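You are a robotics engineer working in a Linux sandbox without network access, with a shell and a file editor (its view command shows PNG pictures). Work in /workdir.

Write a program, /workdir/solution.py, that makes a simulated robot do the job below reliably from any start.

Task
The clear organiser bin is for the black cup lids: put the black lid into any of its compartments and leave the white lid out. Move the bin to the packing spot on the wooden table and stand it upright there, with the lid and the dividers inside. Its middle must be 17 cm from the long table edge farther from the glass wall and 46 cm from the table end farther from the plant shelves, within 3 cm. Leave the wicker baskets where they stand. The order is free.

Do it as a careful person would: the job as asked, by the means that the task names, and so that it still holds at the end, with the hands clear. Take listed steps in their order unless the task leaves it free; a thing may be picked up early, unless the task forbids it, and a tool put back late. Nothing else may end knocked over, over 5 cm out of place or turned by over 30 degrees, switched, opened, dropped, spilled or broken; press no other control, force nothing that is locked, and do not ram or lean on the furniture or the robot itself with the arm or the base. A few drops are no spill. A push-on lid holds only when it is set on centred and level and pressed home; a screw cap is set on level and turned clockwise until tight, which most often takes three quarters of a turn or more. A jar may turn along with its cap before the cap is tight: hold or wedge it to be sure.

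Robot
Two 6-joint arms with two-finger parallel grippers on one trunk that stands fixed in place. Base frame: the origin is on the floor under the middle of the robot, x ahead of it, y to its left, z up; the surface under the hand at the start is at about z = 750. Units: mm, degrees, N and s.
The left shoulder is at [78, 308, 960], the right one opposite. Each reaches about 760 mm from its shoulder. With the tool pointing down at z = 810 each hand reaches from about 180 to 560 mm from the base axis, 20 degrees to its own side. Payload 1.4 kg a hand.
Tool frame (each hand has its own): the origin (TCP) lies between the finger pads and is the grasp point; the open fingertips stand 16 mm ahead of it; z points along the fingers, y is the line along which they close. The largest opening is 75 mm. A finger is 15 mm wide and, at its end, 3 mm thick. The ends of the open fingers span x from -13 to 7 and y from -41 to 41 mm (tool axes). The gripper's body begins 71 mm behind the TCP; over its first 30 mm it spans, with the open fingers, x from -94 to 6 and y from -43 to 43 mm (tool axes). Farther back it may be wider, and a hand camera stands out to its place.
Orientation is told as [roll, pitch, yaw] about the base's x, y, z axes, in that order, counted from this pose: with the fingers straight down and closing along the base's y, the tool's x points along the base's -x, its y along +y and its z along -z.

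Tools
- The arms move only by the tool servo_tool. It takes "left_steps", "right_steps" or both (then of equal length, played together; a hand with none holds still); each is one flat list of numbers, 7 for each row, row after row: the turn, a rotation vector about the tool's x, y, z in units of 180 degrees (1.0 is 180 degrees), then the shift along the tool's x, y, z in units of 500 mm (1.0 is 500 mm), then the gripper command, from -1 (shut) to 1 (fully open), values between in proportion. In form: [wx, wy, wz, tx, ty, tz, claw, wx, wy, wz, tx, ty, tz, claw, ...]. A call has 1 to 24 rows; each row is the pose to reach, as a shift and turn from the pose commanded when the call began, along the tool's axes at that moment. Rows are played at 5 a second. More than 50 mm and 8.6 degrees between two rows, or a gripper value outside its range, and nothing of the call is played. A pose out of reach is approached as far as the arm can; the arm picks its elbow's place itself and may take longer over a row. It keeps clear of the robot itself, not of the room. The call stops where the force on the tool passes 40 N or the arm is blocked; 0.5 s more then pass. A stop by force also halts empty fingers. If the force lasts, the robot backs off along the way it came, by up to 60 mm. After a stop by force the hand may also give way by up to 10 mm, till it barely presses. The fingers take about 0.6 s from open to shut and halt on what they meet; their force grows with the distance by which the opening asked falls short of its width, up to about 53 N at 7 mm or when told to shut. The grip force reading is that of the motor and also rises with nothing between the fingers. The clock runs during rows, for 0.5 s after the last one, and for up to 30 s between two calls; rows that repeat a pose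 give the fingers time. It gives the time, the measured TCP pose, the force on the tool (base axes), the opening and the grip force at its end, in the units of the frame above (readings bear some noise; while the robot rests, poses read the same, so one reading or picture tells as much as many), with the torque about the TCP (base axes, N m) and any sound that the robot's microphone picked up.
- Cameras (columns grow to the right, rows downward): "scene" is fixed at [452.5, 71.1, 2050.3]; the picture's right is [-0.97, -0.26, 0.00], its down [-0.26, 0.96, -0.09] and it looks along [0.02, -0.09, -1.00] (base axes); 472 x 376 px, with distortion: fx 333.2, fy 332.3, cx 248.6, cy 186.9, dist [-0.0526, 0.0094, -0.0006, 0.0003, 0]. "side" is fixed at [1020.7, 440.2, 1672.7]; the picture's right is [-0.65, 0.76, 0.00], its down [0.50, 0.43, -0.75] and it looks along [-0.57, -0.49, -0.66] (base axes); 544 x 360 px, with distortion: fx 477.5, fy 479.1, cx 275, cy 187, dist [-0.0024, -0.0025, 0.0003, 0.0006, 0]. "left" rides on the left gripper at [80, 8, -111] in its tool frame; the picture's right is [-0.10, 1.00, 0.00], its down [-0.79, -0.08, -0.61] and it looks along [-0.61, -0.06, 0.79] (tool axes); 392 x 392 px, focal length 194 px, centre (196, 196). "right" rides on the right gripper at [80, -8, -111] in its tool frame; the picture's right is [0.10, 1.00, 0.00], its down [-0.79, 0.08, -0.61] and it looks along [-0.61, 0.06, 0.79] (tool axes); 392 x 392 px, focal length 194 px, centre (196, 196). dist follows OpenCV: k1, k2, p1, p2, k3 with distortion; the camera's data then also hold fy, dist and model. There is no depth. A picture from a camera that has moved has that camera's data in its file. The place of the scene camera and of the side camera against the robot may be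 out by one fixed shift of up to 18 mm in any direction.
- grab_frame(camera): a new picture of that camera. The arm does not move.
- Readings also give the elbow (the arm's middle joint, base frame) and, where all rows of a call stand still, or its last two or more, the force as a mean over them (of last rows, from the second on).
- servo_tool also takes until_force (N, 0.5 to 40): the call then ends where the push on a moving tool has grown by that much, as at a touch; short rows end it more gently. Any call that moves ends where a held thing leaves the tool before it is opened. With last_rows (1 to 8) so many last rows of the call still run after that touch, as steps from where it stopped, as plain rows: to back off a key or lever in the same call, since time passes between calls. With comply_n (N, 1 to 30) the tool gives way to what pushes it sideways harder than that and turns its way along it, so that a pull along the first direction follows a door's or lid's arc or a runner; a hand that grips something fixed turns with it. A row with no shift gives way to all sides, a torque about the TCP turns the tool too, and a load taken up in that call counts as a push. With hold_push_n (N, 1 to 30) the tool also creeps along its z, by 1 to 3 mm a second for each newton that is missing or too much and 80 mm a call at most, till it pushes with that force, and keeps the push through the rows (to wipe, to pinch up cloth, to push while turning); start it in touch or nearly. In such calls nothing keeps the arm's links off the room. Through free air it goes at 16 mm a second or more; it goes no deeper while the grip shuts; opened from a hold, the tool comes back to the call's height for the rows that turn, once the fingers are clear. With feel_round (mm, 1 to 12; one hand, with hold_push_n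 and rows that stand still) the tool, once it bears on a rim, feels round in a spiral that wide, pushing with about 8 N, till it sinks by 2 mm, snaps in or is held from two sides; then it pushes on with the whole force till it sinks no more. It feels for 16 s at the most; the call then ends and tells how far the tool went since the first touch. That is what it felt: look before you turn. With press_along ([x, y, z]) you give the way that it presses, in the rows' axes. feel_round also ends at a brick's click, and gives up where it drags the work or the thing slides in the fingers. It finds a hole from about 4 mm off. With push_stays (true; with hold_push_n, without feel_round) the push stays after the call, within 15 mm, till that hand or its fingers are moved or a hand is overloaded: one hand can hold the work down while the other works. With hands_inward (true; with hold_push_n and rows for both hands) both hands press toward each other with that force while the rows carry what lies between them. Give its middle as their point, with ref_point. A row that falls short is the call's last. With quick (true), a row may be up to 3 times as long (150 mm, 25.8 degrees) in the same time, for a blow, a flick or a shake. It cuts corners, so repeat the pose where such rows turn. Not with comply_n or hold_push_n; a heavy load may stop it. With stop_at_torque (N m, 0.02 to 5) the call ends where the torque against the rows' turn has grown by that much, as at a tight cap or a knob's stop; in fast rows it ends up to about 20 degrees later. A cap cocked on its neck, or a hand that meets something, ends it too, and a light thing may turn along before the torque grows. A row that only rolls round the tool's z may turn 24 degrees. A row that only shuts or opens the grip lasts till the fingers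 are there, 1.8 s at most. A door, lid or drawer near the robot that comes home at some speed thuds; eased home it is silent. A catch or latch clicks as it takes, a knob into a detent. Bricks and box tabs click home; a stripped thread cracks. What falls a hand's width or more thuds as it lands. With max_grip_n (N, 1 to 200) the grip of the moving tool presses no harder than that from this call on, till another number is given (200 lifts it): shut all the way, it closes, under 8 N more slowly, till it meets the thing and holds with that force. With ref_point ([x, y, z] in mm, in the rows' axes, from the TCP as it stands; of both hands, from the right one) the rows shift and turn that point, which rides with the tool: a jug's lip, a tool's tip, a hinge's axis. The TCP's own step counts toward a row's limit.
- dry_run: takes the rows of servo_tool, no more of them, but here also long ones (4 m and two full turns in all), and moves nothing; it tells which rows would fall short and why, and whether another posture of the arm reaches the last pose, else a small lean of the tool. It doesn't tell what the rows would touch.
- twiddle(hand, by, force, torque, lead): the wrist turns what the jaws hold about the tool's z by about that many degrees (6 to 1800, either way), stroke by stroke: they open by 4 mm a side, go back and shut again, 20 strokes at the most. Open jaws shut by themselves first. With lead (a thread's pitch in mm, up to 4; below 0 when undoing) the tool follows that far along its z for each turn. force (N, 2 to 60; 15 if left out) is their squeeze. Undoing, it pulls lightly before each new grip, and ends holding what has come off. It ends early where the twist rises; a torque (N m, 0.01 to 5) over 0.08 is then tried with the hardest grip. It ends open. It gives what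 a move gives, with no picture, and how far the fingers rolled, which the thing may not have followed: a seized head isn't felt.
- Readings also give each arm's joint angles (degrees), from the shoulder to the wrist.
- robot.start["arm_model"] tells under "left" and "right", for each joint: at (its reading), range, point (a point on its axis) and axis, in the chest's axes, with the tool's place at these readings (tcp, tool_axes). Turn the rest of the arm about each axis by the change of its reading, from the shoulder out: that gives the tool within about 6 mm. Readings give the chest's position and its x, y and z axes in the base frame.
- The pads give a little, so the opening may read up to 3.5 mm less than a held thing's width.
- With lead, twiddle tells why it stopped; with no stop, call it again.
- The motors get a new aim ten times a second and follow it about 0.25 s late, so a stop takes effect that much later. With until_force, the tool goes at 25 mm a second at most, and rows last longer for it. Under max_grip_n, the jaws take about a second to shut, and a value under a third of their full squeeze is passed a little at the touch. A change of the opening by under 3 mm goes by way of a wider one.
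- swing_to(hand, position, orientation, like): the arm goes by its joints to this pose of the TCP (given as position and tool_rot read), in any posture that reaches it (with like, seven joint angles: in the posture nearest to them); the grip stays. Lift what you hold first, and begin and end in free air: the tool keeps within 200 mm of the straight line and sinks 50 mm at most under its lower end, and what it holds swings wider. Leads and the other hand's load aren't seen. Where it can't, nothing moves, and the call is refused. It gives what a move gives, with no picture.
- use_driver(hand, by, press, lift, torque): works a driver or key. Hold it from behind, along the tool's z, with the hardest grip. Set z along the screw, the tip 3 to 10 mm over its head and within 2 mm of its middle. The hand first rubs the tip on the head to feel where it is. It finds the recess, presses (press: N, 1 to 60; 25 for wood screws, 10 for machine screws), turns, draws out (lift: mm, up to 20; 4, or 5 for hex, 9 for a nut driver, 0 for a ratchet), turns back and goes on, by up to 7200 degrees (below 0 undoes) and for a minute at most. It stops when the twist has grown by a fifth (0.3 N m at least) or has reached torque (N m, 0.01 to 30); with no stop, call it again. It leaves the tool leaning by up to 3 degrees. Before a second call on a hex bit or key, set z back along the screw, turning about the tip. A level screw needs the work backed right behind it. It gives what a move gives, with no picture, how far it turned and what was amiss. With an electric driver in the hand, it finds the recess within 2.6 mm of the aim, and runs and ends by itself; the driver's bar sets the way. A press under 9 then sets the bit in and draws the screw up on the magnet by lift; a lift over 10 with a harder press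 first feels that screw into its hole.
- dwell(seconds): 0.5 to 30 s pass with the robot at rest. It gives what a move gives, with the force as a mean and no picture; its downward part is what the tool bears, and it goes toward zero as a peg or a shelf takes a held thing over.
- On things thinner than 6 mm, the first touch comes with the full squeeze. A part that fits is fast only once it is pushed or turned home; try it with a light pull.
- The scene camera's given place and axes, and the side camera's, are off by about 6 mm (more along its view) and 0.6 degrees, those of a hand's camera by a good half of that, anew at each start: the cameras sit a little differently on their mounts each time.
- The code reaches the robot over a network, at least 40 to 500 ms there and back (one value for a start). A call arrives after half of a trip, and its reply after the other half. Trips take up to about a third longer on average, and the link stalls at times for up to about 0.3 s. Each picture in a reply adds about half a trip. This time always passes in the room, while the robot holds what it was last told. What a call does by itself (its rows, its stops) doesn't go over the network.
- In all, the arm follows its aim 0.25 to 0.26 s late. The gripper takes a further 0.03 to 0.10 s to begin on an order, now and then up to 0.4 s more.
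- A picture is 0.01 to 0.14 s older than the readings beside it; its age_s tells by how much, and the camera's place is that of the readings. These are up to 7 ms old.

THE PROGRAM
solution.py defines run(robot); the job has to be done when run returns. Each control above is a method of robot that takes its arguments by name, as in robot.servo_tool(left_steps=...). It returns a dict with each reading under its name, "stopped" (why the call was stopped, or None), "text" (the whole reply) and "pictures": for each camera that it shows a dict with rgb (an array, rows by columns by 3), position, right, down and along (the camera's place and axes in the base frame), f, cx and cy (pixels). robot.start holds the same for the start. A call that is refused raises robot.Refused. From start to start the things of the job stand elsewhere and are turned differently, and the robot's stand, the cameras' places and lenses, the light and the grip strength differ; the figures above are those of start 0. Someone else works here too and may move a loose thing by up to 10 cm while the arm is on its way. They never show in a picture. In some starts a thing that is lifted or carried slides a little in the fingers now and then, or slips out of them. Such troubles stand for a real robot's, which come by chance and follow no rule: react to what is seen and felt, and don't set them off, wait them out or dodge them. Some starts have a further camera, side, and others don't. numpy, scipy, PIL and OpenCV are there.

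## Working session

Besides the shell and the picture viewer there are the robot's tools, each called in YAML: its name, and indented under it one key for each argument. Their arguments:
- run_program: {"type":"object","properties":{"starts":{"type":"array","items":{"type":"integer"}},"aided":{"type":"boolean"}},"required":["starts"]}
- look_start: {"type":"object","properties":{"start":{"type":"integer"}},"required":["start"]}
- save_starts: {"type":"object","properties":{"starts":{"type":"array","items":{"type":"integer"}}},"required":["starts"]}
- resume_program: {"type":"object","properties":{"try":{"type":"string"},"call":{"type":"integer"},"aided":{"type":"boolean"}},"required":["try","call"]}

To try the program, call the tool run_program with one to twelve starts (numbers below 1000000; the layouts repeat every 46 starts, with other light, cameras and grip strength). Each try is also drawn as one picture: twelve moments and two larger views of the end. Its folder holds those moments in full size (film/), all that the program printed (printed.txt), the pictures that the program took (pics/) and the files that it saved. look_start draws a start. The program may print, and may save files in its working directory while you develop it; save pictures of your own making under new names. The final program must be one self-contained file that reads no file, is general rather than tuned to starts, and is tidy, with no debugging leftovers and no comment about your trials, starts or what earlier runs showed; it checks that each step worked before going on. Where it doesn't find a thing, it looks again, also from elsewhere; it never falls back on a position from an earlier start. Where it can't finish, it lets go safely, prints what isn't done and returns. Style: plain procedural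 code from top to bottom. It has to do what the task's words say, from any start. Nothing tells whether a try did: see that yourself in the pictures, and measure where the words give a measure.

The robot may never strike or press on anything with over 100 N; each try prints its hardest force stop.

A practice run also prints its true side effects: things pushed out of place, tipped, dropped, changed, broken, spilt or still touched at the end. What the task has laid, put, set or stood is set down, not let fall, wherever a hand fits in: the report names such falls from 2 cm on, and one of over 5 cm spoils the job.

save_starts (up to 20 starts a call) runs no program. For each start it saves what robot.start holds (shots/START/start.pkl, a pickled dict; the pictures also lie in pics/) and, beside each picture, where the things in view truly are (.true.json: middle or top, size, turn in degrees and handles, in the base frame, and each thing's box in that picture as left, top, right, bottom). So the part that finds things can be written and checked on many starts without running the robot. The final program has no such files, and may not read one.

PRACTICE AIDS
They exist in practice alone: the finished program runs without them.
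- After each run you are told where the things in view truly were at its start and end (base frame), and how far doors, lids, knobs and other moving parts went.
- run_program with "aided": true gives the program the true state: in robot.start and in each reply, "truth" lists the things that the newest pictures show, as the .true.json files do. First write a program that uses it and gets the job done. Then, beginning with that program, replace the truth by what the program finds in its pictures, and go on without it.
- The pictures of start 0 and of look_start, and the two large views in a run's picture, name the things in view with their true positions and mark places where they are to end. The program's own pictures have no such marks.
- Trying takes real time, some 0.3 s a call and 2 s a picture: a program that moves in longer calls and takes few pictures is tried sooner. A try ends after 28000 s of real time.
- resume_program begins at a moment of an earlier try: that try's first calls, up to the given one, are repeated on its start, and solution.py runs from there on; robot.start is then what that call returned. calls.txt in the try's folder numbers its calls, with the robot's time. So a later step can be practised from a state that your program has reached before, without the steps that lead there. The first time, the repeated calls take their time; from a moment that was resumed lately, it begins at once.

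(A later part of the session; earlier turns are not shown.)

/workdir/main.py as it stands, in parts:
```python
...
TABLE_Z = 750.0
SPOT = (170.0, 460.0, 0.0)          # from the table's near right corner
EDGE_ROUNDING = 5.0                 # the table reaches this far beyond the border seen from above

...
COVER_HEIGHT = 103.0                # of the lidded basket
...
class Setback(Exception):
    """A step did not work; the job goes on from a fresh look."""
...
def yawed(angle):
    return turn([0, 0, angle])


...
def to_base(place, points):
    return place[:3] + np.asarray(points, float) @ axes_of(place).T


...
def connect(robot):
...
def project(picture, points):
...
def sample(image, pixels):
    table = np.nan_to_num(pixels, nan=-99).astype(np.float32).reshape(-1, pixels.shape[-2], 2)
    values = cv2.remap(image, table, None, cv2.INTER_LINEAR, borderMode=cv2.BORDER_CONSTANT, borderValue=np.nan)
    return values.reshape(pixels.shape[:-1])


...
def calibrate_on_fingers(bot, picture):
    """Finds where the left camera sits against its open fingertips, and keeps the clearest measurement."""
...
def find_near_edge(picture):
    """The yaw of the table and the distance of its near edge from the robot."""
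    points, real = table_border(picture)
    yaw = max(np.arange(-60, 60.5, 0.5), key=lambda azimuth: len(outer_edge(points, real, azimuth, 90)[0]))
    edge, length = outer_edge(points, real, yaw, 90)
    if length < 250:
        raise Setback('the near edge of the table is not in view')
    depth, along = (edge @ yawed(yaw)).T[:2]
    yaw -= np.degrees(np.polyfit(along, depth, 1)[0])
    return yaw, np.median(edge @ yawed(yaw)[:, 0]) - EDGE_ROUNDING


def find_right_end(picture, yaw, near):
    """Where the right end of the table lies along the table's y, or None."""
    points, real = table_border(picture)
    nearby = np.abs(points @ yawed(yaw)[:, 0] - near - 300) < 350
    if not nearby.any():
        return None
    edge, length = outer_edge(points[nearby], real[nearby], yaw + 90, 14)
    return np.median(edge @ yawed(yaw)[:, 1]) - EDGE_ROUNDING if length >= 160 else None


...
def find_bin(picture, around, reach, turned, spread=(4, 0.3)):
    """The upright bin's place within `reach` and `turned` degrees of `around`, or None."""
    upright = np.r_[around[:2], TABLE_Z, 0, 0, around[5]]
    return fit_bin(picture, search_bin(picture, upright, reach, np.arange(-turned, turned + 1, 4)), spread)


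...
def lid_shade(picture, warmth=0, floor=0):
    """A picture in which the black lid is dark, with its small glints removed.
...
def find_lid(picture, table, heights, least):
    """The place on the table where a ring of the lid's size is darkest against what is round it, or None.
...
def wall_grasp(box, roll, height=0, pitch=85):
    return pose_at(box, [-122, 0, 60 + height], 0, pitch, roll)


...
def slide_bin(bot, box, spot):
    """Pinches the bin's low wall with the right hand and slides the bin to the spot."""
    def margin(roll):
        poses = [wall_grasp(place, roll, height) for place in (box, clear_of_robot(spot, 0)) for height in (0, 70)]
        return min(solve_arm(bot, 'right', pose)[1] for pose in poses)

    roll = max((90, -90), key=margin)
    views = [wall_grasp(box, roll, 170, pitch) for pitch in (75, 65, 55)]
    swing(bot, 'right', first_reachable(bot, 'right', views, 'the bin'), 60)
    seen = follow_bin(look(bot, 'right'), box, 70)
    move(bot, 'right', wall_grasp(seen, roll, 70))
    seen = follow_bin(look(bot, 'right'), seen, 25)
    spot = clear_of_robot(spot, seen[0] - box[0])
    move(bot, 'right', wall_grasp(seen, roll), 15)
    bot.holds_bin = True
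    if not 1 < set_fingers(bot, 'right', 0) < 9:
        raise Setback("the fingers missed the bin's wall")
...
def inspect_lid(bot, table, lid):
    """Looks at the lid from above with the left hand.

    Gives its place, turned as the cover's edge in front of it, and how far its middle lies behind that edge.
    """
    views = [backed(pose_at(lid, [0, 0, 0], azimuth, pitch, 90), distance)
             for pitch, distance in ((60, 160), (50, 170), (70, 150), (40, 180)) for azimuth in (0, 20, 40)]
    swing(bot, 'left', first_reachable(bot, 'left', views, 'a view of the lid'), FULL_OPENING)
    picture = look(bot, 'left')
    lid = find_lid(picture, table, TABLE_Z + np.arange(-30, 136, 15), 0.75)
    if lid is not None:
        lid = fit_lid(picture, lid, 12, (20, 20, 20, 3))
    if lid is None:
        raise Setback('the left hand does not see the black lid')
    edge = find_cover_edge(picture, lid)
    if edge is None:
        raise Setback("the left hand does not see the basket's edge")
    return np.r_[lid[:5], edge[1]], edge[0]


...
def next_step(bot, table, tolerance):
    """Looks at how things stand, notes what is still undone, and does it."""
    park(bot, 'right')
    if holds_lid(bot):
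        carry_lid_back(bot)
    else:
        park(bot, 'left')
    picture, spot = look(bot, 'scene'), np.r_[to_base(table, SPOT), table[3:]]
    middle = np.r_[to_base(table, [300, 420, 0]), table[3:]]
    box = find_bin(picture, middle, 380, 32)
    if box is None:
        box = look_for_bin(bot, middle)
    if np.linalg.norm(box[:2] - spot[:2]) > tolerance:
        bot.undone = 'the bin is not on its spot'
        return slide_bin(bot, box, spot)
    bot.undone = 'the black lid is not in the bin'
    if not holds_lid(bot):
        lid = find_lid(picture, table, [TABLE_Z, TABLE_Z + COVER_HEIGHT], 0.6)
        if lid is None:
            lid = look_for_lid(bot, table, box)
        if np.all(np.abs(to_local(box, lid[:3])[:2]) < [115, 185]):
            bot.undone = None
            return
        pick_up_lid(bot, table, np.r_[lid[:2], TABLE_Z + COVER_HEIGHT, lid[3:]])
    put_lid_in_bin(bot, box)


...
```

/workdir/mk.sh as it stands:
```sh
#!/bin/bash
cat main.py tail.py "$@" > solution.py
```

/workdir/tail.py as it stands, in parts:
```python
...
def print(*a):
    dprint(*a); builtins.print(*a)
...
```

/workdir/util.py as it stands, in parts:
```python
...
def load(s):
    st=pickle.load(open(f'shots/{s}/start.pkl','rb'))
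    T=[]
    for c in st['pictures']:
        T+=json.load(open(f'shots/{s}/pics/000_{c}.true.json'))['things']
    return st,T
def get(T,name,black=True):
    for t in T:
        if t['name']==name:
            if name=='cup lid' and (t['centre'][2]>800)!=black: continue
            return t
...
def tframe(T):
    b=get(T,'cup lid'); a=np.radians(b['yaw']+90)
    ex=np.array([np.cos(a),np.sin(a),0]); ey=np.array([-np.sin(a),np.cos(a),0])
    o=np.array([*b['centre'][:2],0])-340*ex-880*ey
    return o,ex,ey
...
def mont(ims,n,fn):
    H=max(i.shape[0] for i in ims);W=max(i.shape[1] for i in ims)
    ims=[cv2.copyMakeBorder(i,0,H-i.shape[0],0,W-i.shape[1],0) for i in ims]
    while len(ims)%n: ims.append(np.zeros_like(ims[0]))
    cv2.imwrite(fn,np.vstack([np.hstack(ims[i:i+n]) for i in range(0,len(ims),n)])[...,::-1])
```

save_starts:
  starts: [46,47,50,52,54,56,58,60,61,66,67,68,69,70,71,72,73,74,75,76]

```text
shots/46: start.pkl, pics/000_scene.true.json, pics/000_right.true.json, pics/000_left.true.json, pics/000_side.true.json
start 47: the simulator could not run this start; take another
shots/50: start.pkl, pics/000_scene.true.json, pics/000_right.true.json, pics/000_left.true.json, pics/000_side.true.json
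shots/52: start.pkl, pics/000_scene.true.json, pics/000_right.true.json, pics/000_left.true.json, pics/000_side.true.json
shots/54: start.pkl, pics/000_scene.true.json, pics/000_right.true.json, pics/000_left.true.json, pics/000_side.true.json
shots/56: start.pkl, pics/000_scene.true.json, pics/000_right.true.json, pics/000_left.true.json, pics/000_side.true.json
shots/58: start.pkl, pics/000_scene.true.json, pics/000_right.true.json, pics/000_left.true.json, pics/000_side.true.json
shots/60: start.pkl, pics/000_scene.true.json, pics/000_right.true.json, pics/000_left.true.json, pics/000_side.true.json
shots/61: start.pkl, pics/000_scene.true.json, pics/000_right.true.json, pics/000_left.true.json, pics/000_side.true.json
shots/66: start.pkl, pics/000_scene.true.json, pics/000_right.true.json, pics/000_left.true.json, pics/000_side.true.json
shots/67: start.pkl, pics/000_scene.true.json, pics/000_right.true.json, pics/000_left.true.json, pics/000_side.true.json
shots/68: start.pkl, pics/000_scene.true.json, pics/000_right.true.json, pics/000_left.true.json, pics/000_side.true.json
shots/69: start.pkl, pics/000_scene.true.json, pics/000_right.true.json, pics/000_left.true.json, pics/000_side.true.json
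shots/70: start.pkl, pics/000_scene.true.json, pics/000_right.true.json, pics/000_left.true.json, pics/000_side.true.json
shots/71: start.pkl, pics/000_scene.true.json, pics/000_right.true.json, pics/000_left.true.json, pics/000_side.true.json
shots/72: start.pkl, pics/000_scene.true.json, pics/000_right.true.json, pics/000_left.true.json, pics/000_side.true.json
shots/73: start.pkl, pics/000_scene.true.json, pics/000_right.true.json, pics/000_left.true.json, pics/000_side.true.json
shots/74: start.pkl, pics/000_scene.true.json, pics/000_right.true.json, pics/000_left.true.json, pics/000_side.true.json
shots/75: start.pkl, pics/000_scene.true.json, pics/000_right.true.json, pics/000_left.true.json, pics/000_side.true.json
shots/76: start.pkl, pics/000_scene.true.json, pics/000_right.true.json, pics/000_left.true.json, pics/000_side.true.json
```

save_starts:
  starts: [77,78,79,80,81,82,83,85,93,98,101,121,124,139,144,147,167,170,185,190]

```text
shots/77: start.pkl, pics/000_scene.true.json, pics/000_right.true.json, pics/000_left.true.json, pics/000_side.true.json
shots/78: start.pkl, pics/000_scene.true.json, pics/000_right.true.json, pics/000_left.true.json, pics/000_side.true.json
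shots/79: start.pkl, pics/000_scene.true.json, pics/000_right.true.json, pics/000_left.true.json, pics/000_side.true.json
shots/80: start.pkl, pics/000_scene.true.json, pics/000_right.true.json, pics/000_left.true.json, pics/000_side.true.json
shots/81: start.pkl, pics/000_scene.true.json, pics/000_right.true.json, pics/000_left.true.json, pics/000_side.true.json
shots/82: start.pkl, pics/000_scene.true.json, pics/000_right.true.json, pics/000_left.true.json, pics/000_side.true.json
shots/83: start.pkl, pics/000_scene.true.json, pics/000_right.true.json, pics/000_left.true.json, pics/000_side.true.json
shots/85: start.pkl, pics/000_scene.true.json, pics/000_right.true.json, pics/000_left.true.json, pics/000_side.true.json
start 93: the simulator could not run this start; take another
shots/98: start.pkl, pics/000_scene.true.json, pics/000_right.true.json, pics/000_left.true.json, pics/000_side.true.json
shots/101: start.pkl, pics/000_scene.true.json, pics/000_right.true.json, pics/000_left.true.json, pics/000_side.true.json
shots/121: start.pkl, pics/000_scene.true.json, pics/000_right.true.json, pics/000_left.true.json, pics/000_side.true.json
shots/124: start.pkl, pics/000_scene.true.json, pics/000_right.true.json, pics/000_left.true.json, pics/000_side.true.json
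shots/139: start.pkl, pics/000_scene.true.json, pics/000_right.true.json, pics/000_left.true.json, pics/000_side.true.json
shots/144: start.pkl, pics/000_scene.true.json, pics/000_right.true.json, pics/000_left.true.json, pics/000_side.true.json
shots/147: start.pkl, pics/000_scene.true.json, pics/000_right.true.json, pics/000_left.true.json, pics/000_side.true.json
shots/167: start.pkl, pics/000_scene.true.json, pics/000_right.true.json, pics/000_left.true.json, pics/000_side.true.json
shots/170: start.pkl, pics/000_scene.true.json, pics/000_right.true.json, pics/000_left.true.json, pics/000_side.true.json
shots/185: start.pkl, pics/000_scene.true.json, pics/000_right.true.json, pics/000_left.true.json, pics/000_side.true.json
shots/190: start.pkl, pics/000_scene.true.json, pics/000_right.true.json, pics/000_left.true.json, pics/000_side.true.json
```

save_starts:
  starts: [92,94,95,96,97,99,100,102,103,104,105,106,107,108,109,110,111,112,113,114]

```text
shots/92: start.pkl, pics/000_scene.true.json, pics/000_right.true.json, pics/000_left.true.json, pics/000_side.true.json
shots/94: start.pkl, pics/000_scene.true.json, pics/000_right.true.json, pics/000_left.true.json, pics/000_side.true.json
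shots/95: start.pkl, pics/000_scene.true.json, pics/000_right.true.json, pics/000_left.true.json, pics/000_side.true.json
shots/96: start.pkl, pics/000_scene.true.json, pics/000_right.true.json, pics/000_left.true.json, pics/000_side.true.json
shots/97: start.pkl, pics/000_scene.true.json, pics/000_right.true.json, pics/000_left.true.json, pics/000_side.true.json
shots/99: start.pkl, pics/000_scene.true.json, pics/000_right.true.json, pics/000_left.true.json, pics/000_side.true.json
shots/100: start.pkl, pics/000_scene.true.json, pics/000_right.true.json, pics/000_left.true.json, pics/000_side.true.json
shots/102: start.pkl, pics/000_scene.true.json, pics/000_right.true.json, pics/000_left.true.json, pics/000_side.true.json
shots/103: start.pkl, pics/000_scene.true.json, pics/000_right.true.json, pics/000_left.true.json, pics/000_side.true.json
shots/104: start.pkl, pics/000_scene.true.json, pics/000_right.true.json, pics/000_left.true.json, pics/000_side.true.json
shots/105: start.pkl, pics/000_scene.true.json, pics/000_right.true.json, pics/000_left.true.json, pics/000_side.true.json
shots/106: start.pkl, pics/000_scene.true.json, pics/000_right.true.json, pics/000_left.true.json, pics/000_side.true.json
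shots/107: start.pkl, pics/000_scene.true.json, pics/000_right.true.json, pics/000_left.true.json, pics/000_side.true.json
shots/108: start.pkl, pics/000_scene.true.json, pics/000_right.true.json, pics/000_left.true.json, pics/000_side.true.json
shots/109: start.pkl, pics/000_scene.true.json, pics/000_right.true.json, pics/000_left.true.json, pics/000_side.true.json
shots/110: start.pkl, pics/000_scene.true.json, pics/000_right.true.json, pics/000_left.true.json, pics/000_side.true.json
shots/111: start.pkl, pics/000_scene.true.json, pics/000_right.true.json, pics/000_left.true.json, pics/000_side.true.json
shots/112: start.pkl, pics/000_scene.true.json, pics/000_right.true.json, pics/000_left.true.json, pics/000_side.true.json
shots/113: start.pkl, pics/000_scene.true.json, pics/000_right.true.json, pics/000_left.true.json, pics/000_side.true.json
shots/114: start.pkl, pics/000_scene.true.json, pics/000_right.true.json, pics/000_left.true.json, pics/000_side.true.json
```

```bash
cd /workdir && cat > t78.py <<'E'
from util import *
import main as M, glob,re,sys
from types import SimpleNamespace as S
from multiprocessing import Pool
np.set_printoptions(linewidth=220,suppress=True,precision=1)
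def job(s):
    st,T=load(s); pic=dict(st['pictures']['scene']); o,ex,ey=tframe(T); yaw=np.degrees(np.arctan2(ex[1],ex[0]))
    b=get(T,'clear organiser bin'); lid=get(T,'cup lid')
    bot=M.connect(S(start=st)); M.calibrate_on_fingers(bot,st['pictures']['left'])
    txt=f"{s} ({int(s)%46}) fing {bot.finger_match:.2f} {bot.camera_shift['left']}"
    try: y,n=M.find_near_edge(pic)
    except M.Setback as e: return txt+str(e),None
    middle=np.r_[M.yawed(y)@[n+350,-200,750],0,0,y]
    box=M.find_bin(pic,middle,450,24,(10,.3))
    if box is None: return txt+' NO BIN',None
    dz=750-box[2]; pic['position']=pic['position']+[0,0,dz]; box[2]=750
    y,n=M.find_near_edge(pic); e=M.find_right_end(pic,y,n)
    table=np.r_[M.yawed(y)@[n,-660 if e is None else e,750],0,0,y]
    goal=o+170*ex+460*ey; err=(M.to_base(table,M.SPOT)-box[:3])[:2]-(goal[:2]-b['centre'][:2])
    err=np.array([err@ex[:2],np.nan if e is None else err@ey[:2]])
    l=M.find_lid(pic,table,[750,853],0.6)
    return txt+f" yaw {y-yaw:.1f} box {box[:2]-b['centre'][:2]} {box[5]-90-b['yaw']:.1f} dz {dz:.0f} err {err} lid {None if l is None else l[:3]-lid['centre']}",err
if __name__=='__main__':
    with Pool(2) as p: res=p.map(job,sorted(os.listdir('shots'),key=int))
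    for t,e in res: print(t)
    E=np.array([e for t,e in res if e is not None]); print(np.nanmean(E,0),np.nanstd(E,0),np.nanmax(np.abs(E),0))
E
time OMP_NUM_THREADS=1 python t78.py | sed 's/  */ /g'
```

```text
0 (0) fing 0.98 [ 3.7 0.2 -2.6] yaw -0.0 box [ 5.9 -16.7] 0.2 dz -1 err [2.1 3.4] lid [ 4.1 -13.4 -10. ]
1 (1) fing 0.77 [3.4 2.6 0.7] yaw 0.2 box [ 5.5 -16.5] 0.2 dz -4 err [-5.4 3.4] lid [ 3.6 -18.5 -10. ]
2 (2) fing 0.96 [2.5 0.1 2.3] yaw 0.6 box [12.2 7.3] 0.6 dz 1 err [-1.1 3.9] lid [ 7.1 4.8 -10. ]
3 (3) fing 0.96 [-2.4 1. 3.2] yaw -0.2 box [-18. -2.9] 0.1 dz -11 err [-2.6 nan] lid [-19.5 -3.7 -10. ]
4 (4) fing 0.95 [-1.9 3.1 3.6] yaw 0.2 box [11.2 -7.3] 0.2 dz -7 err [-0.4 5.6] lid [ 9.5 -9.1 -10. ]
5 (5) fing 0.96 [ 3.2 -0.7 -1.1] yaw -0.2 box [-2.7 -2.3] 0.1 dz -10 err [-3.3 5. ] lid [ -4.8 -1.8 -10. ]
6 (6) fing 0.62 [-1. 0.2 8.1] yaw 0.2 box [ 0.5 -7.8] 0.4 dz -1 err [-7.3 2.6] lid [ -2.8 56.1 -113. ]
7 (7) fing 0.92 [ 4. 0.2 -2.4] yaw 0.1 box [-0.1 -1.9] -0.0 dz -8 err [1.8 nan] lid [ -2.7 -3.5 -10. ]
8 (8) fing 0.96 [-3.5 2.4 4.1] yaw -0.5 box [-18.3 18.1] -0.4 dz 15 err [-1. 7.6] lid [-12. 20.3 -10. ]
9 (9) fing 0.96 [-7. -0.9 3.2] yaw 0.8 box [-23.1 9.2] 0.9 dz -12 err [-5.4 7.1] lid [-32.2 2.2 -10. ]
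10 (10) fing 0.95 [ 5.6 1.8 -1.7] yaw -0.4 box [-24.5 9. ] -0.3 dz -4 err [-4.2 3.3] lid [-25.7 7. -10. ]
11 (11) fing 0.98 [-0.9 0.1 2.5] yaw -0.1 box [ 9.6 22.6] -0.3 dz -7 err [ 1.9 10. ] lid [ 11.9 24.5 -10. ]
12 (12) fing 0.94 [-0.6 -0.9 4. ] yaw 0.1 box [-18.9 10.7] 0.1 dz -4 err [-2.7 5.6] lid [-18.5 8.6 -10. ]
13 (13) fing 0.96 [-1.3 -0.1 2.1] yaw -0.2 box [13. -8.] 0.1 dz 5 err [-2.6 nan] lid [ 12.2 -4.4 -10. ]
14 (14) fing 0.96 [-4.4 -1.9 1.4] yaw -0.8 box [ -5.8 -18.4] -0.5 dz 2 err [-3.1 nan] lid [ -0.1 -17.6 -10. ]
15 (15) fing 0.96 [ 5.4 1.5 -0.7] yaw -0.5 box [ 5. 11.4] -0.4 dz -3 err [2.9 5.4] lid [ 7.7 7.3 -10. ]
16 (16) fing 0.94 [ 0.7 -3.2 -7.2] yaw -0.1 box [ 4.5 -4.2] 0.0 dz -5 err [-0.9 3.6] lid [ 4.3 -4.8 -10. ]
17 (17) fing 0.96 [-1.9 1.1 0.3] yaw -0.4 box [ 8. -16.] -0.6 dz 4 err [3.5 6.5] lid [ 14.2 -18.7 -10. ]
18 (18) fing 0.99 [ 1.4 1.8 -2.4] yaw -0.1 box [ -6.5 -10.1] -0.1 dz -0 err [2.9 4. ] lid [ -6.8 -14.4 -10. ]
19 (19) fing 0.99 [-0.3 1. -0.1] yaw 0.1 box [-1.1 -7.7] 0.0 dz 1 err [1.1 3.6] lid [ -0.4 -7.9 -10. ]
20 (20) fing 0.95 [0.9 1.3 6.4] yaw -0.6 box [ -2.6 -16.1] -0.4 dz 7 err [-0.9 nan] lid [ 0.3 -19.6 -10. ]
21 (21) fing 0.93 [ 2.8 -2.1 5. ] yaw 0.7 box [-2.9 -1.3] 0.8 dz -2 err [0.2 1.9] lid [-11.9 -1.4 -10. ]
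22 (22) fing 0.96 [-0.3 -5. -0.3] yaw 1.1 box [ 7.4 22.6] 0.7 dz 1 err [-1.8 1.6] lid [ 1.4 23.6 -10. ]
23 (23) fing 0.98 [ 4.2 -0. -1. ] yaw 0.2 box [ 7.2 27.8] -0.0 dz -2 err [-0.5 5.4] lid [ 5.5 29.7 -10. ]
24 (24) fing 0.92 [-0.6 1.3 0.6] yaw -0.2 box [-18.3 -6.2] -0.0 dz -3 err [1.7 0.7] lid [-19.1 -10. -10. ]
25 (25) fing 0.95 [-0.7 1.9 0.2] yaw 0.2 box [ 3.7 -24.7] 0.2 dz -4 err [2.5 5.2] lid [ 0.7 -22.9 -10. ]
26 (26) fing 0.98 [ 2.8 -0.3 -0.6] yaw -0.0 box [2.5 2.9] -0.0 dz 19 err [0.2 nan] lid [ 3. -0.5 -10. ]
27 (27) fing 0.96 [-2. -0.5 7.5] yaw -0.2 box [ 5.8 -16.3] 0.1 dz 7 err [-0.5 1.1] lid [ 6.8 -19.7 -10. ]
28 (28) fing 0.95 [-3.6 1.1 0.6] yaw -0.7 box [ 5.4 -2.9] -0.3 dz 17 err [-2.6 nan] lid [ 7.6 -2. -10. ]
29 (29) fing 0.98 [ 4.1 -0.6 -0.4] yaw 0.0 box [25.7 1.5] 0.1 dz -10 err [1.9 6.6] lid [ 25. 4.5 -10. ]
30 (30) fing 0.96 [-1.3 0.4 2.6] yaw -0.4 box [ 0. -9.] -0.2 dz -3 err [-1.6 6.2] lid [ 1.6 -8.1 -10. ]
31 (31) fing 0.96 [ 1. -2.6 2.4] yaw 0.3 box [-10.5 15.8] 0.2 dz -2 err [-3.2 6.3] lid [-15.6 18.9 -10. ]
32 (32) fing 0.95 [ 2.6 -2.6 5.2] yaw 0.2 box [ 5.6 -10.6] 0.4 dz 5 err [-2.5 1.2] lid [ 4.1 -15.1 -10. ]
33 (33) fing 0.96 [ 2.2 0.7 -0.9] yaw 0.3 box [ 5.2 20.9] 0.4 dz 6 err [-3.6 4.9] lid [ -0.5 18.6 -10. ]
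34 (34) fing 0.96 [-3.3 -3.3 1.5] yaw -0.3 box [-1.2 -3.7] -0.1 dz -1 err [-1. 7.] lid [ -0.3 -1.5 -10. ]
35 (35) fing 0.95 [3.9 0.4 1.5] yaw -0.6 box [-21.4 -9.9] -0.5 dz -10 err [-0.6 4.5] lid [-17.7 -15.2 -10. ]
36 (36) fing 0.99 [-2.2 -3.7 4. ] yaw -0.6 box [ 9.1 -9.2] -0.5 dz -7 err [-1.6 nan] lid [ 12.3 -12. -10. ]
37 (37) fing 0.99 [ 4.1 -1.8 -1.4] yaw 0.1 box [ 7.6 -4.9] -0.2 dz 11 err [ 3.2 12.8] lid [ 10.3 -7.9 -10. ]
39 (39) fing 0.96 [ 1.8 -0.7 5.2] yaw -0.1 box [10.5 -0. ] 0.1 dz 3 err [-1.8 0.7] lid [ 9.7 -3.7 -10. ]
46 (0) fing 0.96 [2.5 0.5 3.4] yaw -0.0 box [-12.1 2.6] 0.1 dz -1 err [1.1 9.8] lid [-10.7 4.3 -10. ]
50 (4) fing 0.94 [ 2.5 3. -0.9] yaw 0.2 box [ 7.2 -2.1] 0.2 dz -6 err [-1.3 4.5] lid [ 4.4 -5. -10. ]
52 (6) fing 0.61 [-3.9 5.1 8.4] yaw 0.3 box [-26.6 -4.8] 0.1 dz -15 err [-2.7 4.8] lid [ -50.9 35.4 -113. ]
54 (8) fing 0.95 [ 6.4 4. -1.7] yaw 0.3 box [ 4.7 -9.6] 0.3 dz 3 err [-2.6 5.3] lid [ 0.1 -7.6 -10. ]
56 (10) fing 0.98 [0.4 2.9 7.4] yaw -0.1 box [-19.1 -2.5] -0.3 dz 6 err [-3.2 5.6] lid [-17.5 -1.2 -10. ]
58 (12) fing 0.92 [ 4.8 0.1 -2.1] yaw -0.0 box [11. 18.7] -0.1 dz 7 err [-0. 6.5] lid [ 11.2 17.2 -10. ]
60 (14) fing 0.96 [ 2.9 0.9 -2.6] yaw -0.4 box [-1. 1.] -0.3 dz -5 err [-2.1 6.1] lid [ -0.6 2. -10. ]
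61 (15) fing 0.98 [-1.3 2.2 5.8] yaw -0.2 box [12.1 -6.9] 0.1 dz -3 err [-0.3 2. ] lid [ 13.3 -13.5 -10. ]
66 (20) fing 0.94 [2.1 0.3 6.3] yaw -0.4 box [11.7 -3. ] -0.1 dz -6 err [-0.7 7.9] lid [ 14. -4.4 -10. ]
67 (21) fing 0.95 [2.6 1.4 1.7] yaw -0.0 box [3. 7.6] 0.2 dz 10 err [-1.5 4.1] lid [ 1.6 3.6 -10. ]
68 (22) fing 0.94 [ 3.4 -2.1 0.5] yaw -0.0 box [15. 10.] -0.2 dz -4 err [-0.6 7.1] lid [ 14.8 8.9 -10. ]
69 (23) fing 0.94 [ 1.9 -1.5 7.9] yaw -0.5 box [ 4. 15.3] -0.4 dz -20 err [-0.5 5.5] lid [ 7.3 15.2 -10. ]
70 (24) fing 0.93 [ 4. 1.4 -1.2] yaw -0.4 box [18.2 -2.3] -0.4 dz 4 err [-1.2 9.6] lid [ 19.9 -1.9 -10. ]
71 (25) fing 0.96 [-3.3 0.1 5. ] yaw 0.0 box [18.7 -5.8] 0.0 dz 9 err [1.9 4.5] lid [ 16.3 -5.2 -10. ]
72 (26) fing 0.99 [3.5 2.6 4.8] yaw -0.4 box [-15.9 -17.9] -0.3 dz 6 err [-3.4 4.3] lid [-12.8 -18.7 -10. ]
73 (27) fing 0.96 [ 1.7 0.1 -0.1] yaw -0.1 box [11.2 8.9] -0.1 dz 4 err [-1.5 4.7] lid [ 10.7 5.3 -10. ]
74 (28) fing 0.96 [-0.1 -2.4 0.3] yaw -0.7 box [20.3 2.2] -0.6 dz 3 err [-2.3 8.1] lid [ 23.1 0.1 -10. ]
75 (29) fing 0.96 [ 4. 4.6 -3.6] yaw 0.0 box [ 0.4 -1.1] -0.2 dz -3 err [0.5 5.2] lid [ -0.2 0.1 -10. ]
76 (30) fing 0.95 [-1.5 -3.6 5.2] yaw 0.2 box [18. -2.5] 0.3 dz 5 err [-1.8 3. ] lid [ 14.5 -2.8 -10. ]
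77 (31) fing 0.98 [-1.4 -1.2 -0.6] yaw -0.3 box [-9.1 5.5] -0.2 dz -7 err [-0.2 5.6] lid [ -6.9 2.1 -10. ]
78 (32) fing 0.98 [ 1.7 -2.3 1.5] yaw -0.0 box [ 3.9 -0.6] -0.0 dz -1 err [0.4 nan] lid [ 6.7 -2.7 -10. ]
79 (33) fing 0.99 [7.8 2.3 2.2] yaw 0.4 box [-24.8 -2.1] 0.8 dz 3 err [-0.6 5.3] lid [-32.4 -11.6 -10. ]
80 (34) fing 0.98 [-0.8 3.1 0.3] yaw -0.1 box [-3.5 10.2] 0.2 dz -7 err [-3.2 5.9] lid [ -6.1 11.9 -10. ]
81 (35) fing 0.93 [-1.3 -1.7 3.7] yaw 0.2 box [7.8 9. ] 0.3 dz 4 err [-1.5 6.8] lid [ 4.8 4.4 -10. ]
82 (36) fing 0.95 [ 4. -1.6 4.4] yaw 0.5 box [-2.4 21.8] 0.6 dz -1 err [-3.3 4. ] lid [ 88. -608.1 -113. ]
83 (37) fing 0.96 [ 3.1 0.7 -3.3] yaw -0.1 box [ 6.4 -15.4] -0.1 dz 1 err [1.5 6.2] lid [ 4.9 -17.5 -10. ]
85 (39) fing 0.99 [-0.9 1. 0.8] yaw -0.3 box [-0.3 -6.9] -0.2 dz 5 err [-1.5 3.2] lid [ 0.1 -8.5 -10. ]
92 (0) fing 0.95 [ 2.2 5.1 -1.4] yaw -0.3 box [ 3.5 -0.9] -0.3 dz -7 err [3.8 3.9] lid [ 5.3 2.2 -10. ]
94 (2) fing 0.96 [-1.2 2.3 -0.2] yaw 0.1 box [-7.9 13.7] 0.2 dz -8 err [-2.2 nan] lid [-11. 13.1 -10. ]
95 (3) fing 0.99 [-0.1 1.7 5.9] yaw -0.4 box [1.9 3.3] -0.4 dz -2 err [ 1. nan] lid [ 5.7 1.2 -10. ]
96 (4) fing 0.92 [ 4.1 -0.3 -1.8] yaw -0.2 box [-23.3 19.9] -0.2 dz 3 err [-2.5 5.1] lid [-20.4 20.4 -10. ]
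97 (5) fing 0.98 [ 2.6 1.2 -2.9] yaw -0.0 box [ 17.3 -13.7] 0.2 dz -2 err [-2.3 nan] lid [ 15.1 -14.3 -10. ]
98 (6) fing 0.63 [ 3.7 -1.2 -1.9] yaw -0.7 box [-19.2 -6. ] -0.7 dz 8 err [-1.4 6. ] lid [ -19. 44.6 -113. ]
99 (7) fing 0.96 [ 2. 0.7 -1.1] yaw -0.4 box [-1.4 -3.5] -0.2 dz -5 err [-0.6 nan] lid [ 0.9 -7.7 -10. ]
100 (8) fing 0.99 [ 5. -2.9 -1.9] yaw 0.3 box [ 5.2 -5. ] 0.1 dz 13 err [3. 5.8] lid [ 6.2 -6.3 -10. ]
101 (9) fing 0.96 [2.4 3.3 0.3] yaw 0.4 box [-15.4 4.7] 0.6 dz -14 err [-7.5 7.9] lid [-21. 0.9 -10. ]
102 (10) fing 0.94 [ 2.6 -0.7 4. ] yaw 0.5 box [ 3.3 -12.5] 0.5 dz -3 err [-2.7 1.6] lid [ 0.8 -13.3 -10. ]
103 (11) fing 0.96 [5.4 0.1 2.1] yaw -0.1 box [-11.1 4.3] 0.0 dz 1 err [1.8 4.2] lid [ -8.4 4.2 -10. ]
104 (12) fing 0.94 [-2.7 3.9 1.2] yaw -0.8 box [-7.5 -8.7] -0.7 dz -6 err [-1.6 8.3] lid [ -3.3 -10.8 -10. ]
105 (13) fing 0.98 [ 0.6 -0.7 9.8] yaw -0.0 box [4. 2.7] 0.1 dz -7 err [-2.4 nan] lid [ 2. 5.5 -10. ]
106 (14) fing 0.99 [-2.3 0.2 5.5] yaw 0.5 box [-14.4 14.3] 0.8 dz -4 err [-3.9 nan] lid [-21.4 14.5 -10. ]
107 (15) fing 0.98 [ 3.8 2. -1.7] yaw -0.4 box [-17.6 -13.5] -0.4 dz -9 err [1.7 5.7] lid [-13. -16.9 -10. ]
108 (16) fing 1.00 [-1.6 2.6 5.6] yaw 0.1 box [-2.7 12.9] 0.1 dz 1 err [-2.7 5.5] lid [ -2.4 14.8 -10. ]
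109 (17) fing 0.96 [ 1.7 -0.9 -0.9] yaw -0.4 box [ 3.2 -16.7] -0.3 dz -7 err [0.5 2.1] lid [ 2.5 -19.8 -10. ]
110 (18) fing 0.98 [ 4.6 1.5 -0.8] yaw 0.2 box [-6. -6.3] 0.2 dz -0 err [-2.6 6. ] lid [-10.2 -7.6 -10. ]
111 (19) fing 0.96 [ 4.4 1.6 -3. ] yaw -0.2 box [23.2 -3. ] -0.4 dz 3 err [5.3 6.6] lid [ 25.9 -1. -10. ]
112 (20) fing 0.95 [ 7.1 -2.7 -0.9] yaw -0.5 box [13.9 0.2] -0.3 dz -15 err [-1.1 4.1] lid [ 16.2 -1. -10. ]
113 (21) fing 0.96 [ 6.9 -1. -2.7] yaw 0.0 box [-18.8 -5.3] -0.0 dz -4 err [1.3 6.7] lid [-17.7 -6.5 -10. ]
114 (22) fing 0.96 [0.3 0.9 5.7] yaw -0.4 box [-10.2 11.4] -0.2 dz -2 err [-2.1 nan] lid [ -9.8 10.3 -10. ]
121 (29) fing 0.96 [ 4.8 -1.3 2.3] yaw -0.2 box [ 11.8 -12.1] -0.1 dz 5 err [-2.5 4.9] lid [ 301.5 -180.4 -113. ]
124 (32) fing 0.90 [-2.1 0.9 -5. ] yaw -0.8 box [2.7 8.2] -0.7 dz -9 err [0.8 3.8] lid [ 6.3 8.2 -10. ]
139 (1) fing 0.82 [-1.9 -0.8 2.2] yaw -0.5 box [-9.9 20.2] -0.5 dz -2 err [-3.1 5.8] lid [ -7. 23.5 -10. ]
144 (6) fing 0.00 [0. 0. 0.] yaw 0.1 box [-8.2 5.2] 0.1 dz -13 err [-1.1 3.5] lid [ -28.8 35. -113. ]
147 (9) fing 0.96 [4.1 0.9 1.3] yaw -0.1 box [-2.4 19.1] -0.1 dz 8 err [-0.3 8.6] lid [ -2.3 19.6 -10. ]
167 (29) fing 0.95 [-1.1 -1.6 4.4] yaw 0.7 box [-5. -7.4] 0.7 dz 6 err [-6.3 5.7] lid [-12.8 -9.9 -10. ]
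170 (32) fing 0.95 [ 6.3 -1.4 2.2] yaw -0.2 box [ 21.4 -20.9] -0.2 dz -10 err [ 1.1 -1.9] lid [ 27.7 -23.7 -10. ]
185 (1) fing 0.75 [-2.1 -6.6 5.8] yaw -0.2 box [-2. 5.3] -0.1 dz -13 err [-0.8 4.2] lid [ 1.2 2.5 -10. ]
190 (6) fing 0.00 [0. 0. 0.] yaw -0.5 box [-11.7 -14. ] -0.3 dz -3 err [0.9 nan] lid [ -35.7 33.6 -113. ]
[-1. 5.1] [2.3 2.3] [ 7.5 12.8]
real	4m39.079s
user	6m23.041s
sys	1m29.310s
```

```bash
cd /workdir && cat > t79.py <<'E'
from util import *
import main as M,sys
ims=[]
for s in sys.argv[1:]:
    st,T=load(s); pic=dict(st['pictures']['scene']); o,ex,ey=tframe(T); yaw=np.degrees(np.arctan2(ex[1],ex[0]))
    table=np.r_[o[:2],750,0,0,yaw]
    im=cv2.resize(pic['rgb'],None,fx=1.9,fy=1.9,interpolation=cv2.INTER_CUBIC)
    for least in np.arange(0.95,0.3,-0.05):
        l=M.find_lid(pic,table,[750,853],least)
        if l is not None: break
    print(s,least,l)
    p=M.project(pic,l[:3]); cv2.circle(im,tuple(int(v*1.9) for v in p),30,(255,0,0),1); ims.append(im)
mont(ims,2,'v/a.png')
E
python t79.py 82 121 52 144
```

```text
82 0.6499999999999997 [ 658. -338.  750.    0.    0.    0.]
121 0.5999999999999996 [476.81327522 377.98066402 750.           0.           0.
  45.        ]
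52 0.8499999999999999 [194.25988463 600.42640687 750.           0.           0.
  45.        ]
144 0.7499999999999998 [217.88730163 594.76955262 750.           0.           0.
  45.        ]
```

View /workdir/v/a.png

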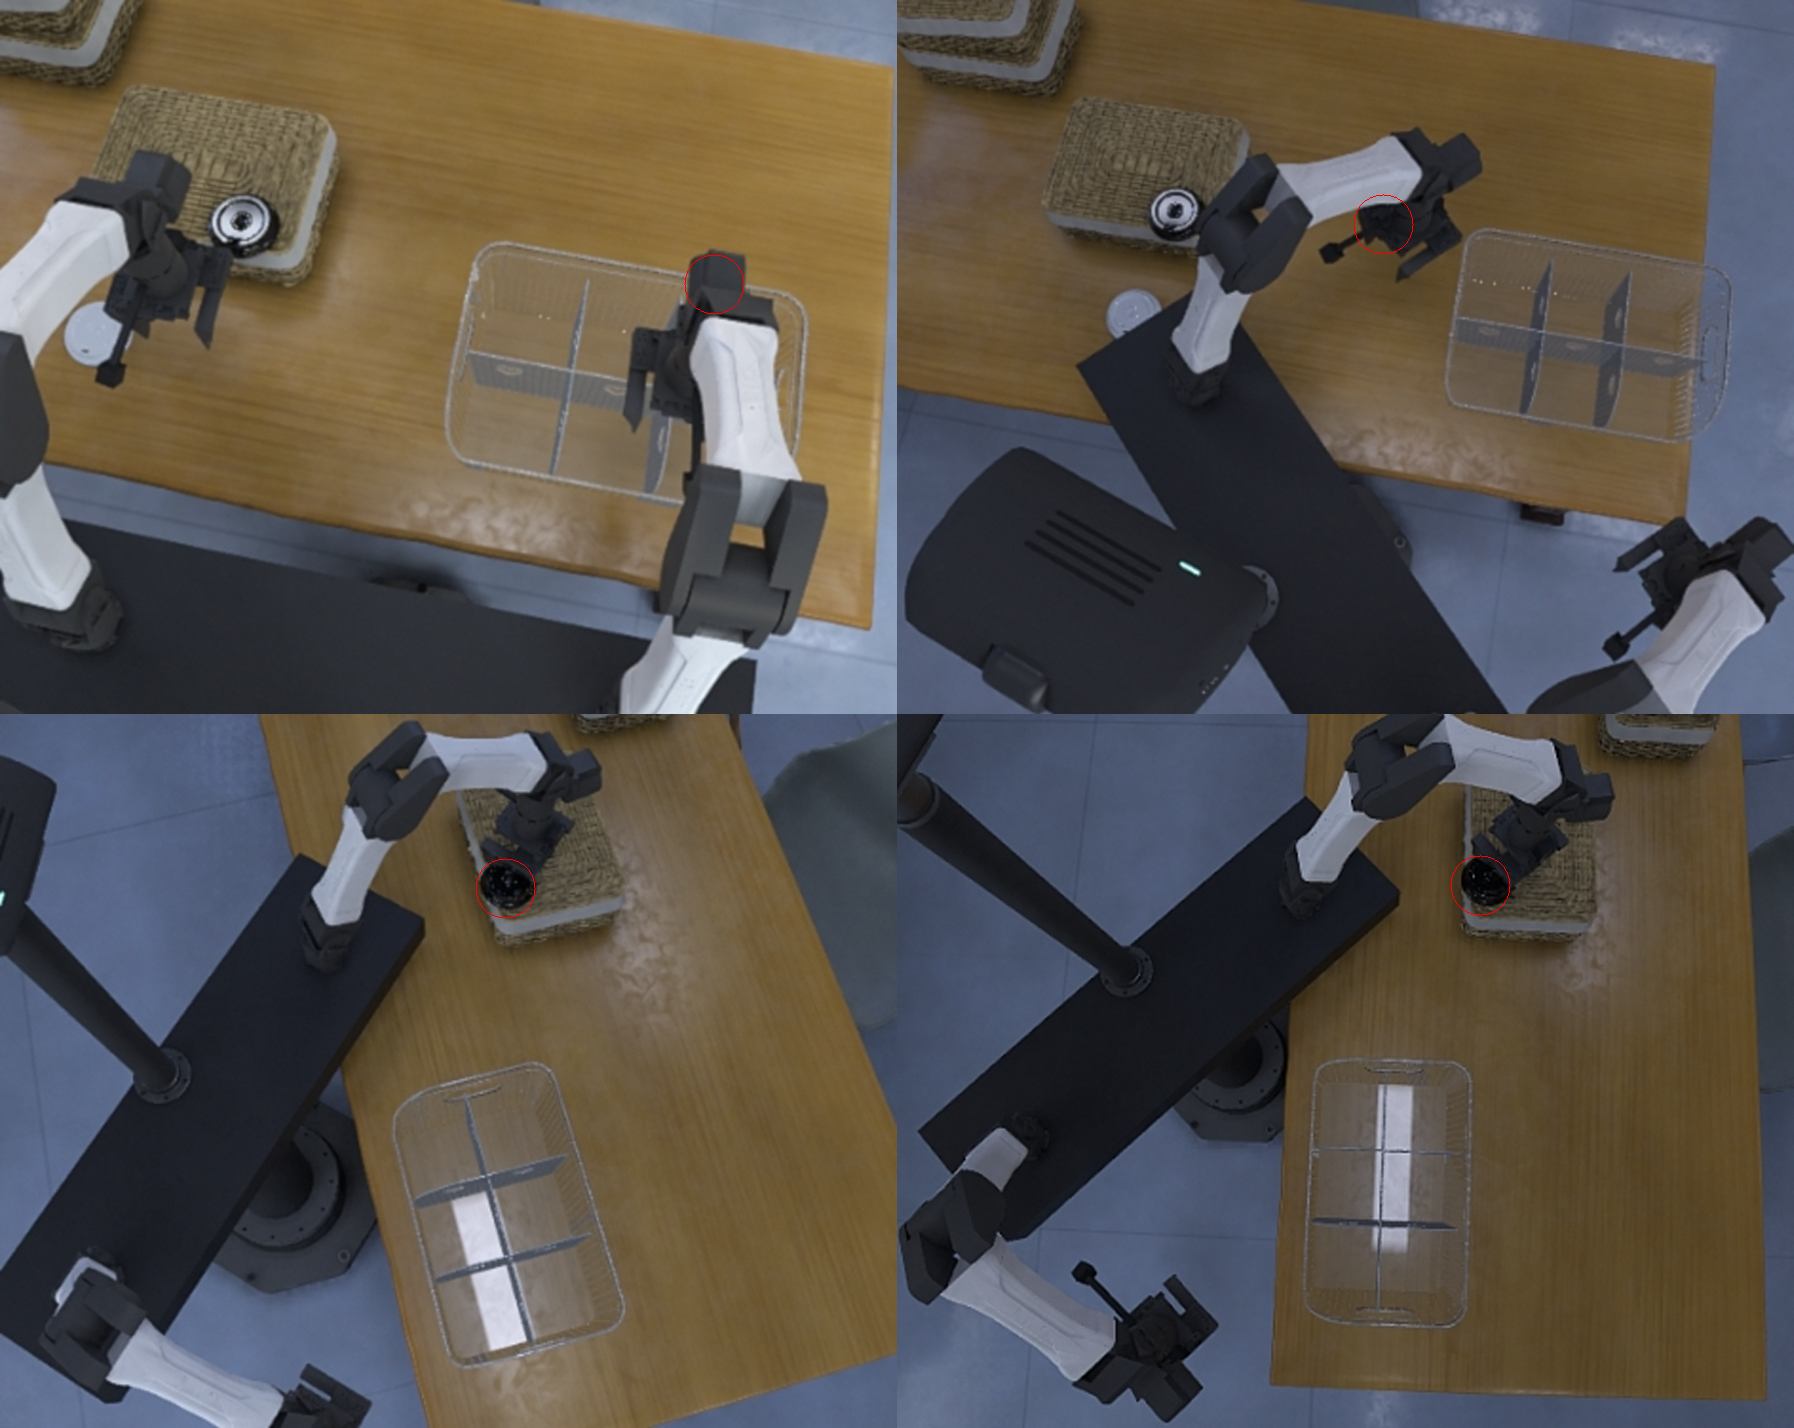

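```bash
cd /workdir && cat > t80.py <<'E'
from util import *
import main as M,sys,glob,re
from multiprocessing import Pool
np.set_printoptions(linewidth=220,suppress=True,precision=2)
def maps(picture,table,heights):
    image, step = M.lid_shade(picture), 4
    grid = np.stack(np.meshgrid(np.arange(-60, 860, step), np.arange(-60, 1420, step), [0], indexing='ij'), -1)[:, :, 0]
    for z in heights:
        points = M.to_base(np.r_[table[:2], z, table[3:]], grid)
        px=M.project(picture, points + [0, 0, M.LID_HEIGHT / 3])
        view, score = M.sample(image, px), 0
        for angle in range(0, 360, 15):
            shifts = np.int32(np.round(np.outer([39, 44, 54, 59], M.yawed(angle)[0, :2]) / step))
            views = [np.roll(view, shift, (0, 1)) for shift in shifts]
            score = score + np.tanh(np.nan_to_num(np.minimum(*views[2:]) - np.minimum(*views[:2])) / 0.3) / 24
        yield np.where(grid[..., 0] > 0, cv2.blur(score, (3, 3)), 0),px,grid
def both(pic,table,lid):
    c=M.project(pic,lid); t=f=0
    for s,px,grid in maps(pic,table,[750,853]):
        near=np.linalg.norm(px-c,axis=-1)<14
        t=max(t,s[near].max() if near.any() else 0)
        if s[~near].max()>f: f=s[~near].max(); w=grid[~near][s[~near].argmax()]
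    return t,f,w
def job(a):
    if a[0]=='shot':
        st,T=load(a[1]); pic=dict(st['pictures']['scene']); o,ex,ey=tframe(T); yaw=np.degrees(np.arctan2(ex[1],ex[0]))
        return a[1],both(pic,np.r_[o[:2],750,0,0,yaw],get(T,'cup lid')['centre'])
    d=pickle.load(open(a[1],'rb'))
    return a[1],both(d['pic'],a[2],d['truth']['black']['centre']),d['truth']['black']['centre'][2]
if __name__=='__main__':
    J=[]
    for r in sorted(glob.glob('runs/029*')+glob.glob('runs/03[12]*')):
        for line in open(r+'/log.txt'):
            m=re.match(r'\s+(\d+) (survey|find_lid) (.*)',line)
            if m and m[2]=='survey': table=np.array(m[3].strip('[] \n').split(),float)
            elif m and os.path.exists(f'{r}/g{int(m[1]):03d}_scene.pkl'): J.append(('run',f'{r}/g{int(m[1]):03d}_scene.pkl',table))
    with Pool(2) as p:
        for r in p.map(job,J): print(r[0][5:-10],'%.2f %.2f'%r[1][:2],r[1][2][:2],r[2])
        res=p.map(job,[('shot',s) for s in os.listdir('shots')])
    print([(s,round(float(t[0]),2)) for s,t in sorted(res,key=lambda r:r[1][0])[:30]])
E
time OMP_NUM_THREADS=1 python t80.py
```

```text
029_start12/g030 0.98 0.65 [336 888] 863.0
029_start12/g092 1.00 0.54 [ 96 612] 763.0
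029_start13/g038 0.77 0.42 [324 896] 863.0
029_start13/g049 0.97 0.40 [404 860] 863.0
029_start13/g114 0.99 0.39 [ 12 288] 763.0
029_start14/g038 0.77 0.38 [324 892] 863.0
029_start14/g074 0.99 0.56 [212 864] 759.0
029_start14/g080 0.99 0.56 [212 864] 759.0
029_start14/g086 0.99 0.56 [208 864] 759.0
029_start14/g092 0.99 0.56 [208 864] 759.0
029_start14/g098 0.99 0.56 [180 844] 759.0
029_start14/g104 0.99 0.56 [208 864] 759.0
029_start14/g110 0.99 0.55 [208 864] 759.0
029_start14/g116 0.99 0.56 [208 864] 759.0
029_start14/g122 0.99 0.56 [212 864] 759.0
029_start3/g038 0.97 0.70 [332 864] 863.0
029_start3/g095 0.99 0.49 [ 88 588] 763.0
029_start4/g033 0.92 0.40 [380 880] 863.0
029_start4/g090 0.97 0.32 [164 436] 763.0
029_start5/g033 0.98 0.40 [340 884] 863.0
029_start5/g049 0.98 0.40 [404 856] 863.0
029_start5/g072 0.98 0.42 [336 880] 863.0
029_start5/g115 0.97 0.42 [132 612] 763.0
029_start8/g035 0.89 0.55 [336 884] 863.0
029_start8/g092 0.99 0.67 [104 600] 763.0
029_start9/g033 0.92 0.64 [340 884] 863.0
029_start9/g093 0.94 0.46 [156 820] 763.0
031_start1/g033 0.86 0.56 [  36 1064] 863.0
031_start1/g096 0.98 0.56 [  36 1064] 763.0
031_start10/g035 0.90 0.45 [148 360] 863.0
031_start10/g046 0.92 0.58 [384 888] 863.0
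031_start10/g115 0.99 0.86 [ 88 588] 763.0
031_start14/g038 0.77 0.40 [344 864] 863.0
031_start14/g049 0.94 0.58 [420 900] 863.0
031_start14/g116 0.98 0.46 [ 76 572] 763.0
031_start15/g033 0.98 0.45 [ 752 1296] 863.0
031_start15/g096 0.97 0.46 [ 752 1296] 763.0
031_start29/g036 0.96 0.52 [180 796] 863.0
031_start29/g047 0.94 0.53 [180 800] 863.0
031_start29/g118 0.97 0.52 [180 800] 763.0
031_start32/g033 0.96 0.49 [176 908] 863.0
031_start32/g097 0.98 0.51 [176 908] 763.0
031_start5/g033 0.98 0.40 [340 884] 863.0
031_start5/g098 0.95 0.43 [152 588] 763.0
031_start6/g033 0.88 0.50 [332 904] 863.0
031_start6/g044 0.97 0.49 [ 676 1304] 863.0
031_start6/g111 0.88 0.49 [ 676 1304] 763.0
032_start48/g035 0.83 0.43 [300 872] 863.0
032_start48/g152 0.97 0.43 [156 556] 763.0
032_start49/g038 0.94 0.41 [300 868] 863.0
032_start49/g095 0.99 0.38 [ 96 544] 763.0
032_start51/g038 0.94 0.51 [380 908] 863.0
032_start51/g095 0.98 0.37 [152 536] 763.0
032_start53/g038 0.94 0.45 [384 876] 863.0
032_start53/g099 0.99 0.38 [ 600 1224] 763.0
032_start55/g033 0.96 0.67 [ 72 928] 863.0
032_start55/g095 0.94 0.67 [ 72 928] 763.0
032_start57/g030 0.99 0.63 [352 868] 863.0
032_start57/g087 0.84 0.58 [ 12 668] 763.0
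032_start59/g038 0.79 0.43 [324 900] 863.0
032_start59/g165 0.99 0.38 [ 16 280] 763.0
032_start62/g033 0.98 0.50 [328 864] 863.0
032_start62/g090 0.99 0.34 [828 996] 763.0
032_start63/g033 0.98 0.58 [384 892] 863.0
032_start63/g090 0.91 0.30 [820 712] 763.0
032_start64/g033 0.97 0.40 [ 564 1252] 863.0
032_start64/g045 0.98 0.40 [ 564 1252] 863.0
032_start64/g116 0.99 0.41 [ 564 1252] 763.0
032_start65/g033 0.98 0.60 [ 12 588] 863.0
032_start65/g092 0.85 0.60 [ 12 588] 763.0
[('121', 0.61), ('82', 0.65), ('14', 0.75), ('104', 0.77), ('167', 0.77), ('60', 0.77), ('13', 0.78), ('99', 0.78), ('70', 0.79), ('144', 0.79), ('106', 0.81), ('81', 0.81), ('105', 0.86), ('36', 0.86), ('80', 0.86), ('52', 0.87), ('50', 0.87), ('97', 0.88), ('39', 0.89), ('58', 0.89), ('10', 0.89), ('85', 0.89), ('8', 0.89), ('112', 0.9), ('6', 0.9), ('139', 0.91), ('2', 0.91), ('98', 0.91), ('4', 0.91), ('114', 0.91)]
real	0m30.089s
user	0m32.798s
sys	0m2.338s
```

```bash
cd /workdir && python - <<'E'
s=open('main.py').read()
s=s.replace("EDGE_ROUNDING = 5.0                 # the table reaches this far beyond the border seen from above",
"EDGE_RIM, END_RIM = 5.0, 10.0       # the table reaches this far beyond the border seen from above")
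s=s.replace("[:, 0]) - EDGE_ROUNDING","[:, 0]) - EDGE_RIM").replace("[:, 1]) - EDGE_ROUNDING","[:, 1]) - END_RIM")
s=s.replace("[TABLE_Z, TABLE_Z + COVER_HEIGHT], 0.6)","[TABLE_Z, TABLE_Z + COVER_HEIGHT], 0.72)")
s=s.replace("""        raise Setback('the left hand does not see the black lid')
""","""        raise Setback('the left hand does not see the black lid')
    if lid[2] < TABLE_Z + COVER_HEIGHT / 2:
        raise Setback('the lid lies on the table, where no finger gets under it')
""")
s=s.replace("[-122, 0, 60 + height]","[-122, 0, 66 + height]").replace("views, 'the bin'), 60)","views, 'the bin'), 44)")
open('main.py','w').write(s)
E
grep -n "EDGE_ROUNDING" main.py; cat > x7.py <<'E'

_fl = find_lid
def find_lid(picture, table, heights, least):
    return None if 'dist' in picture else _fl(picture, table, heights, least)
E
./mk.sh x7.py
```

```text
(no output)
```

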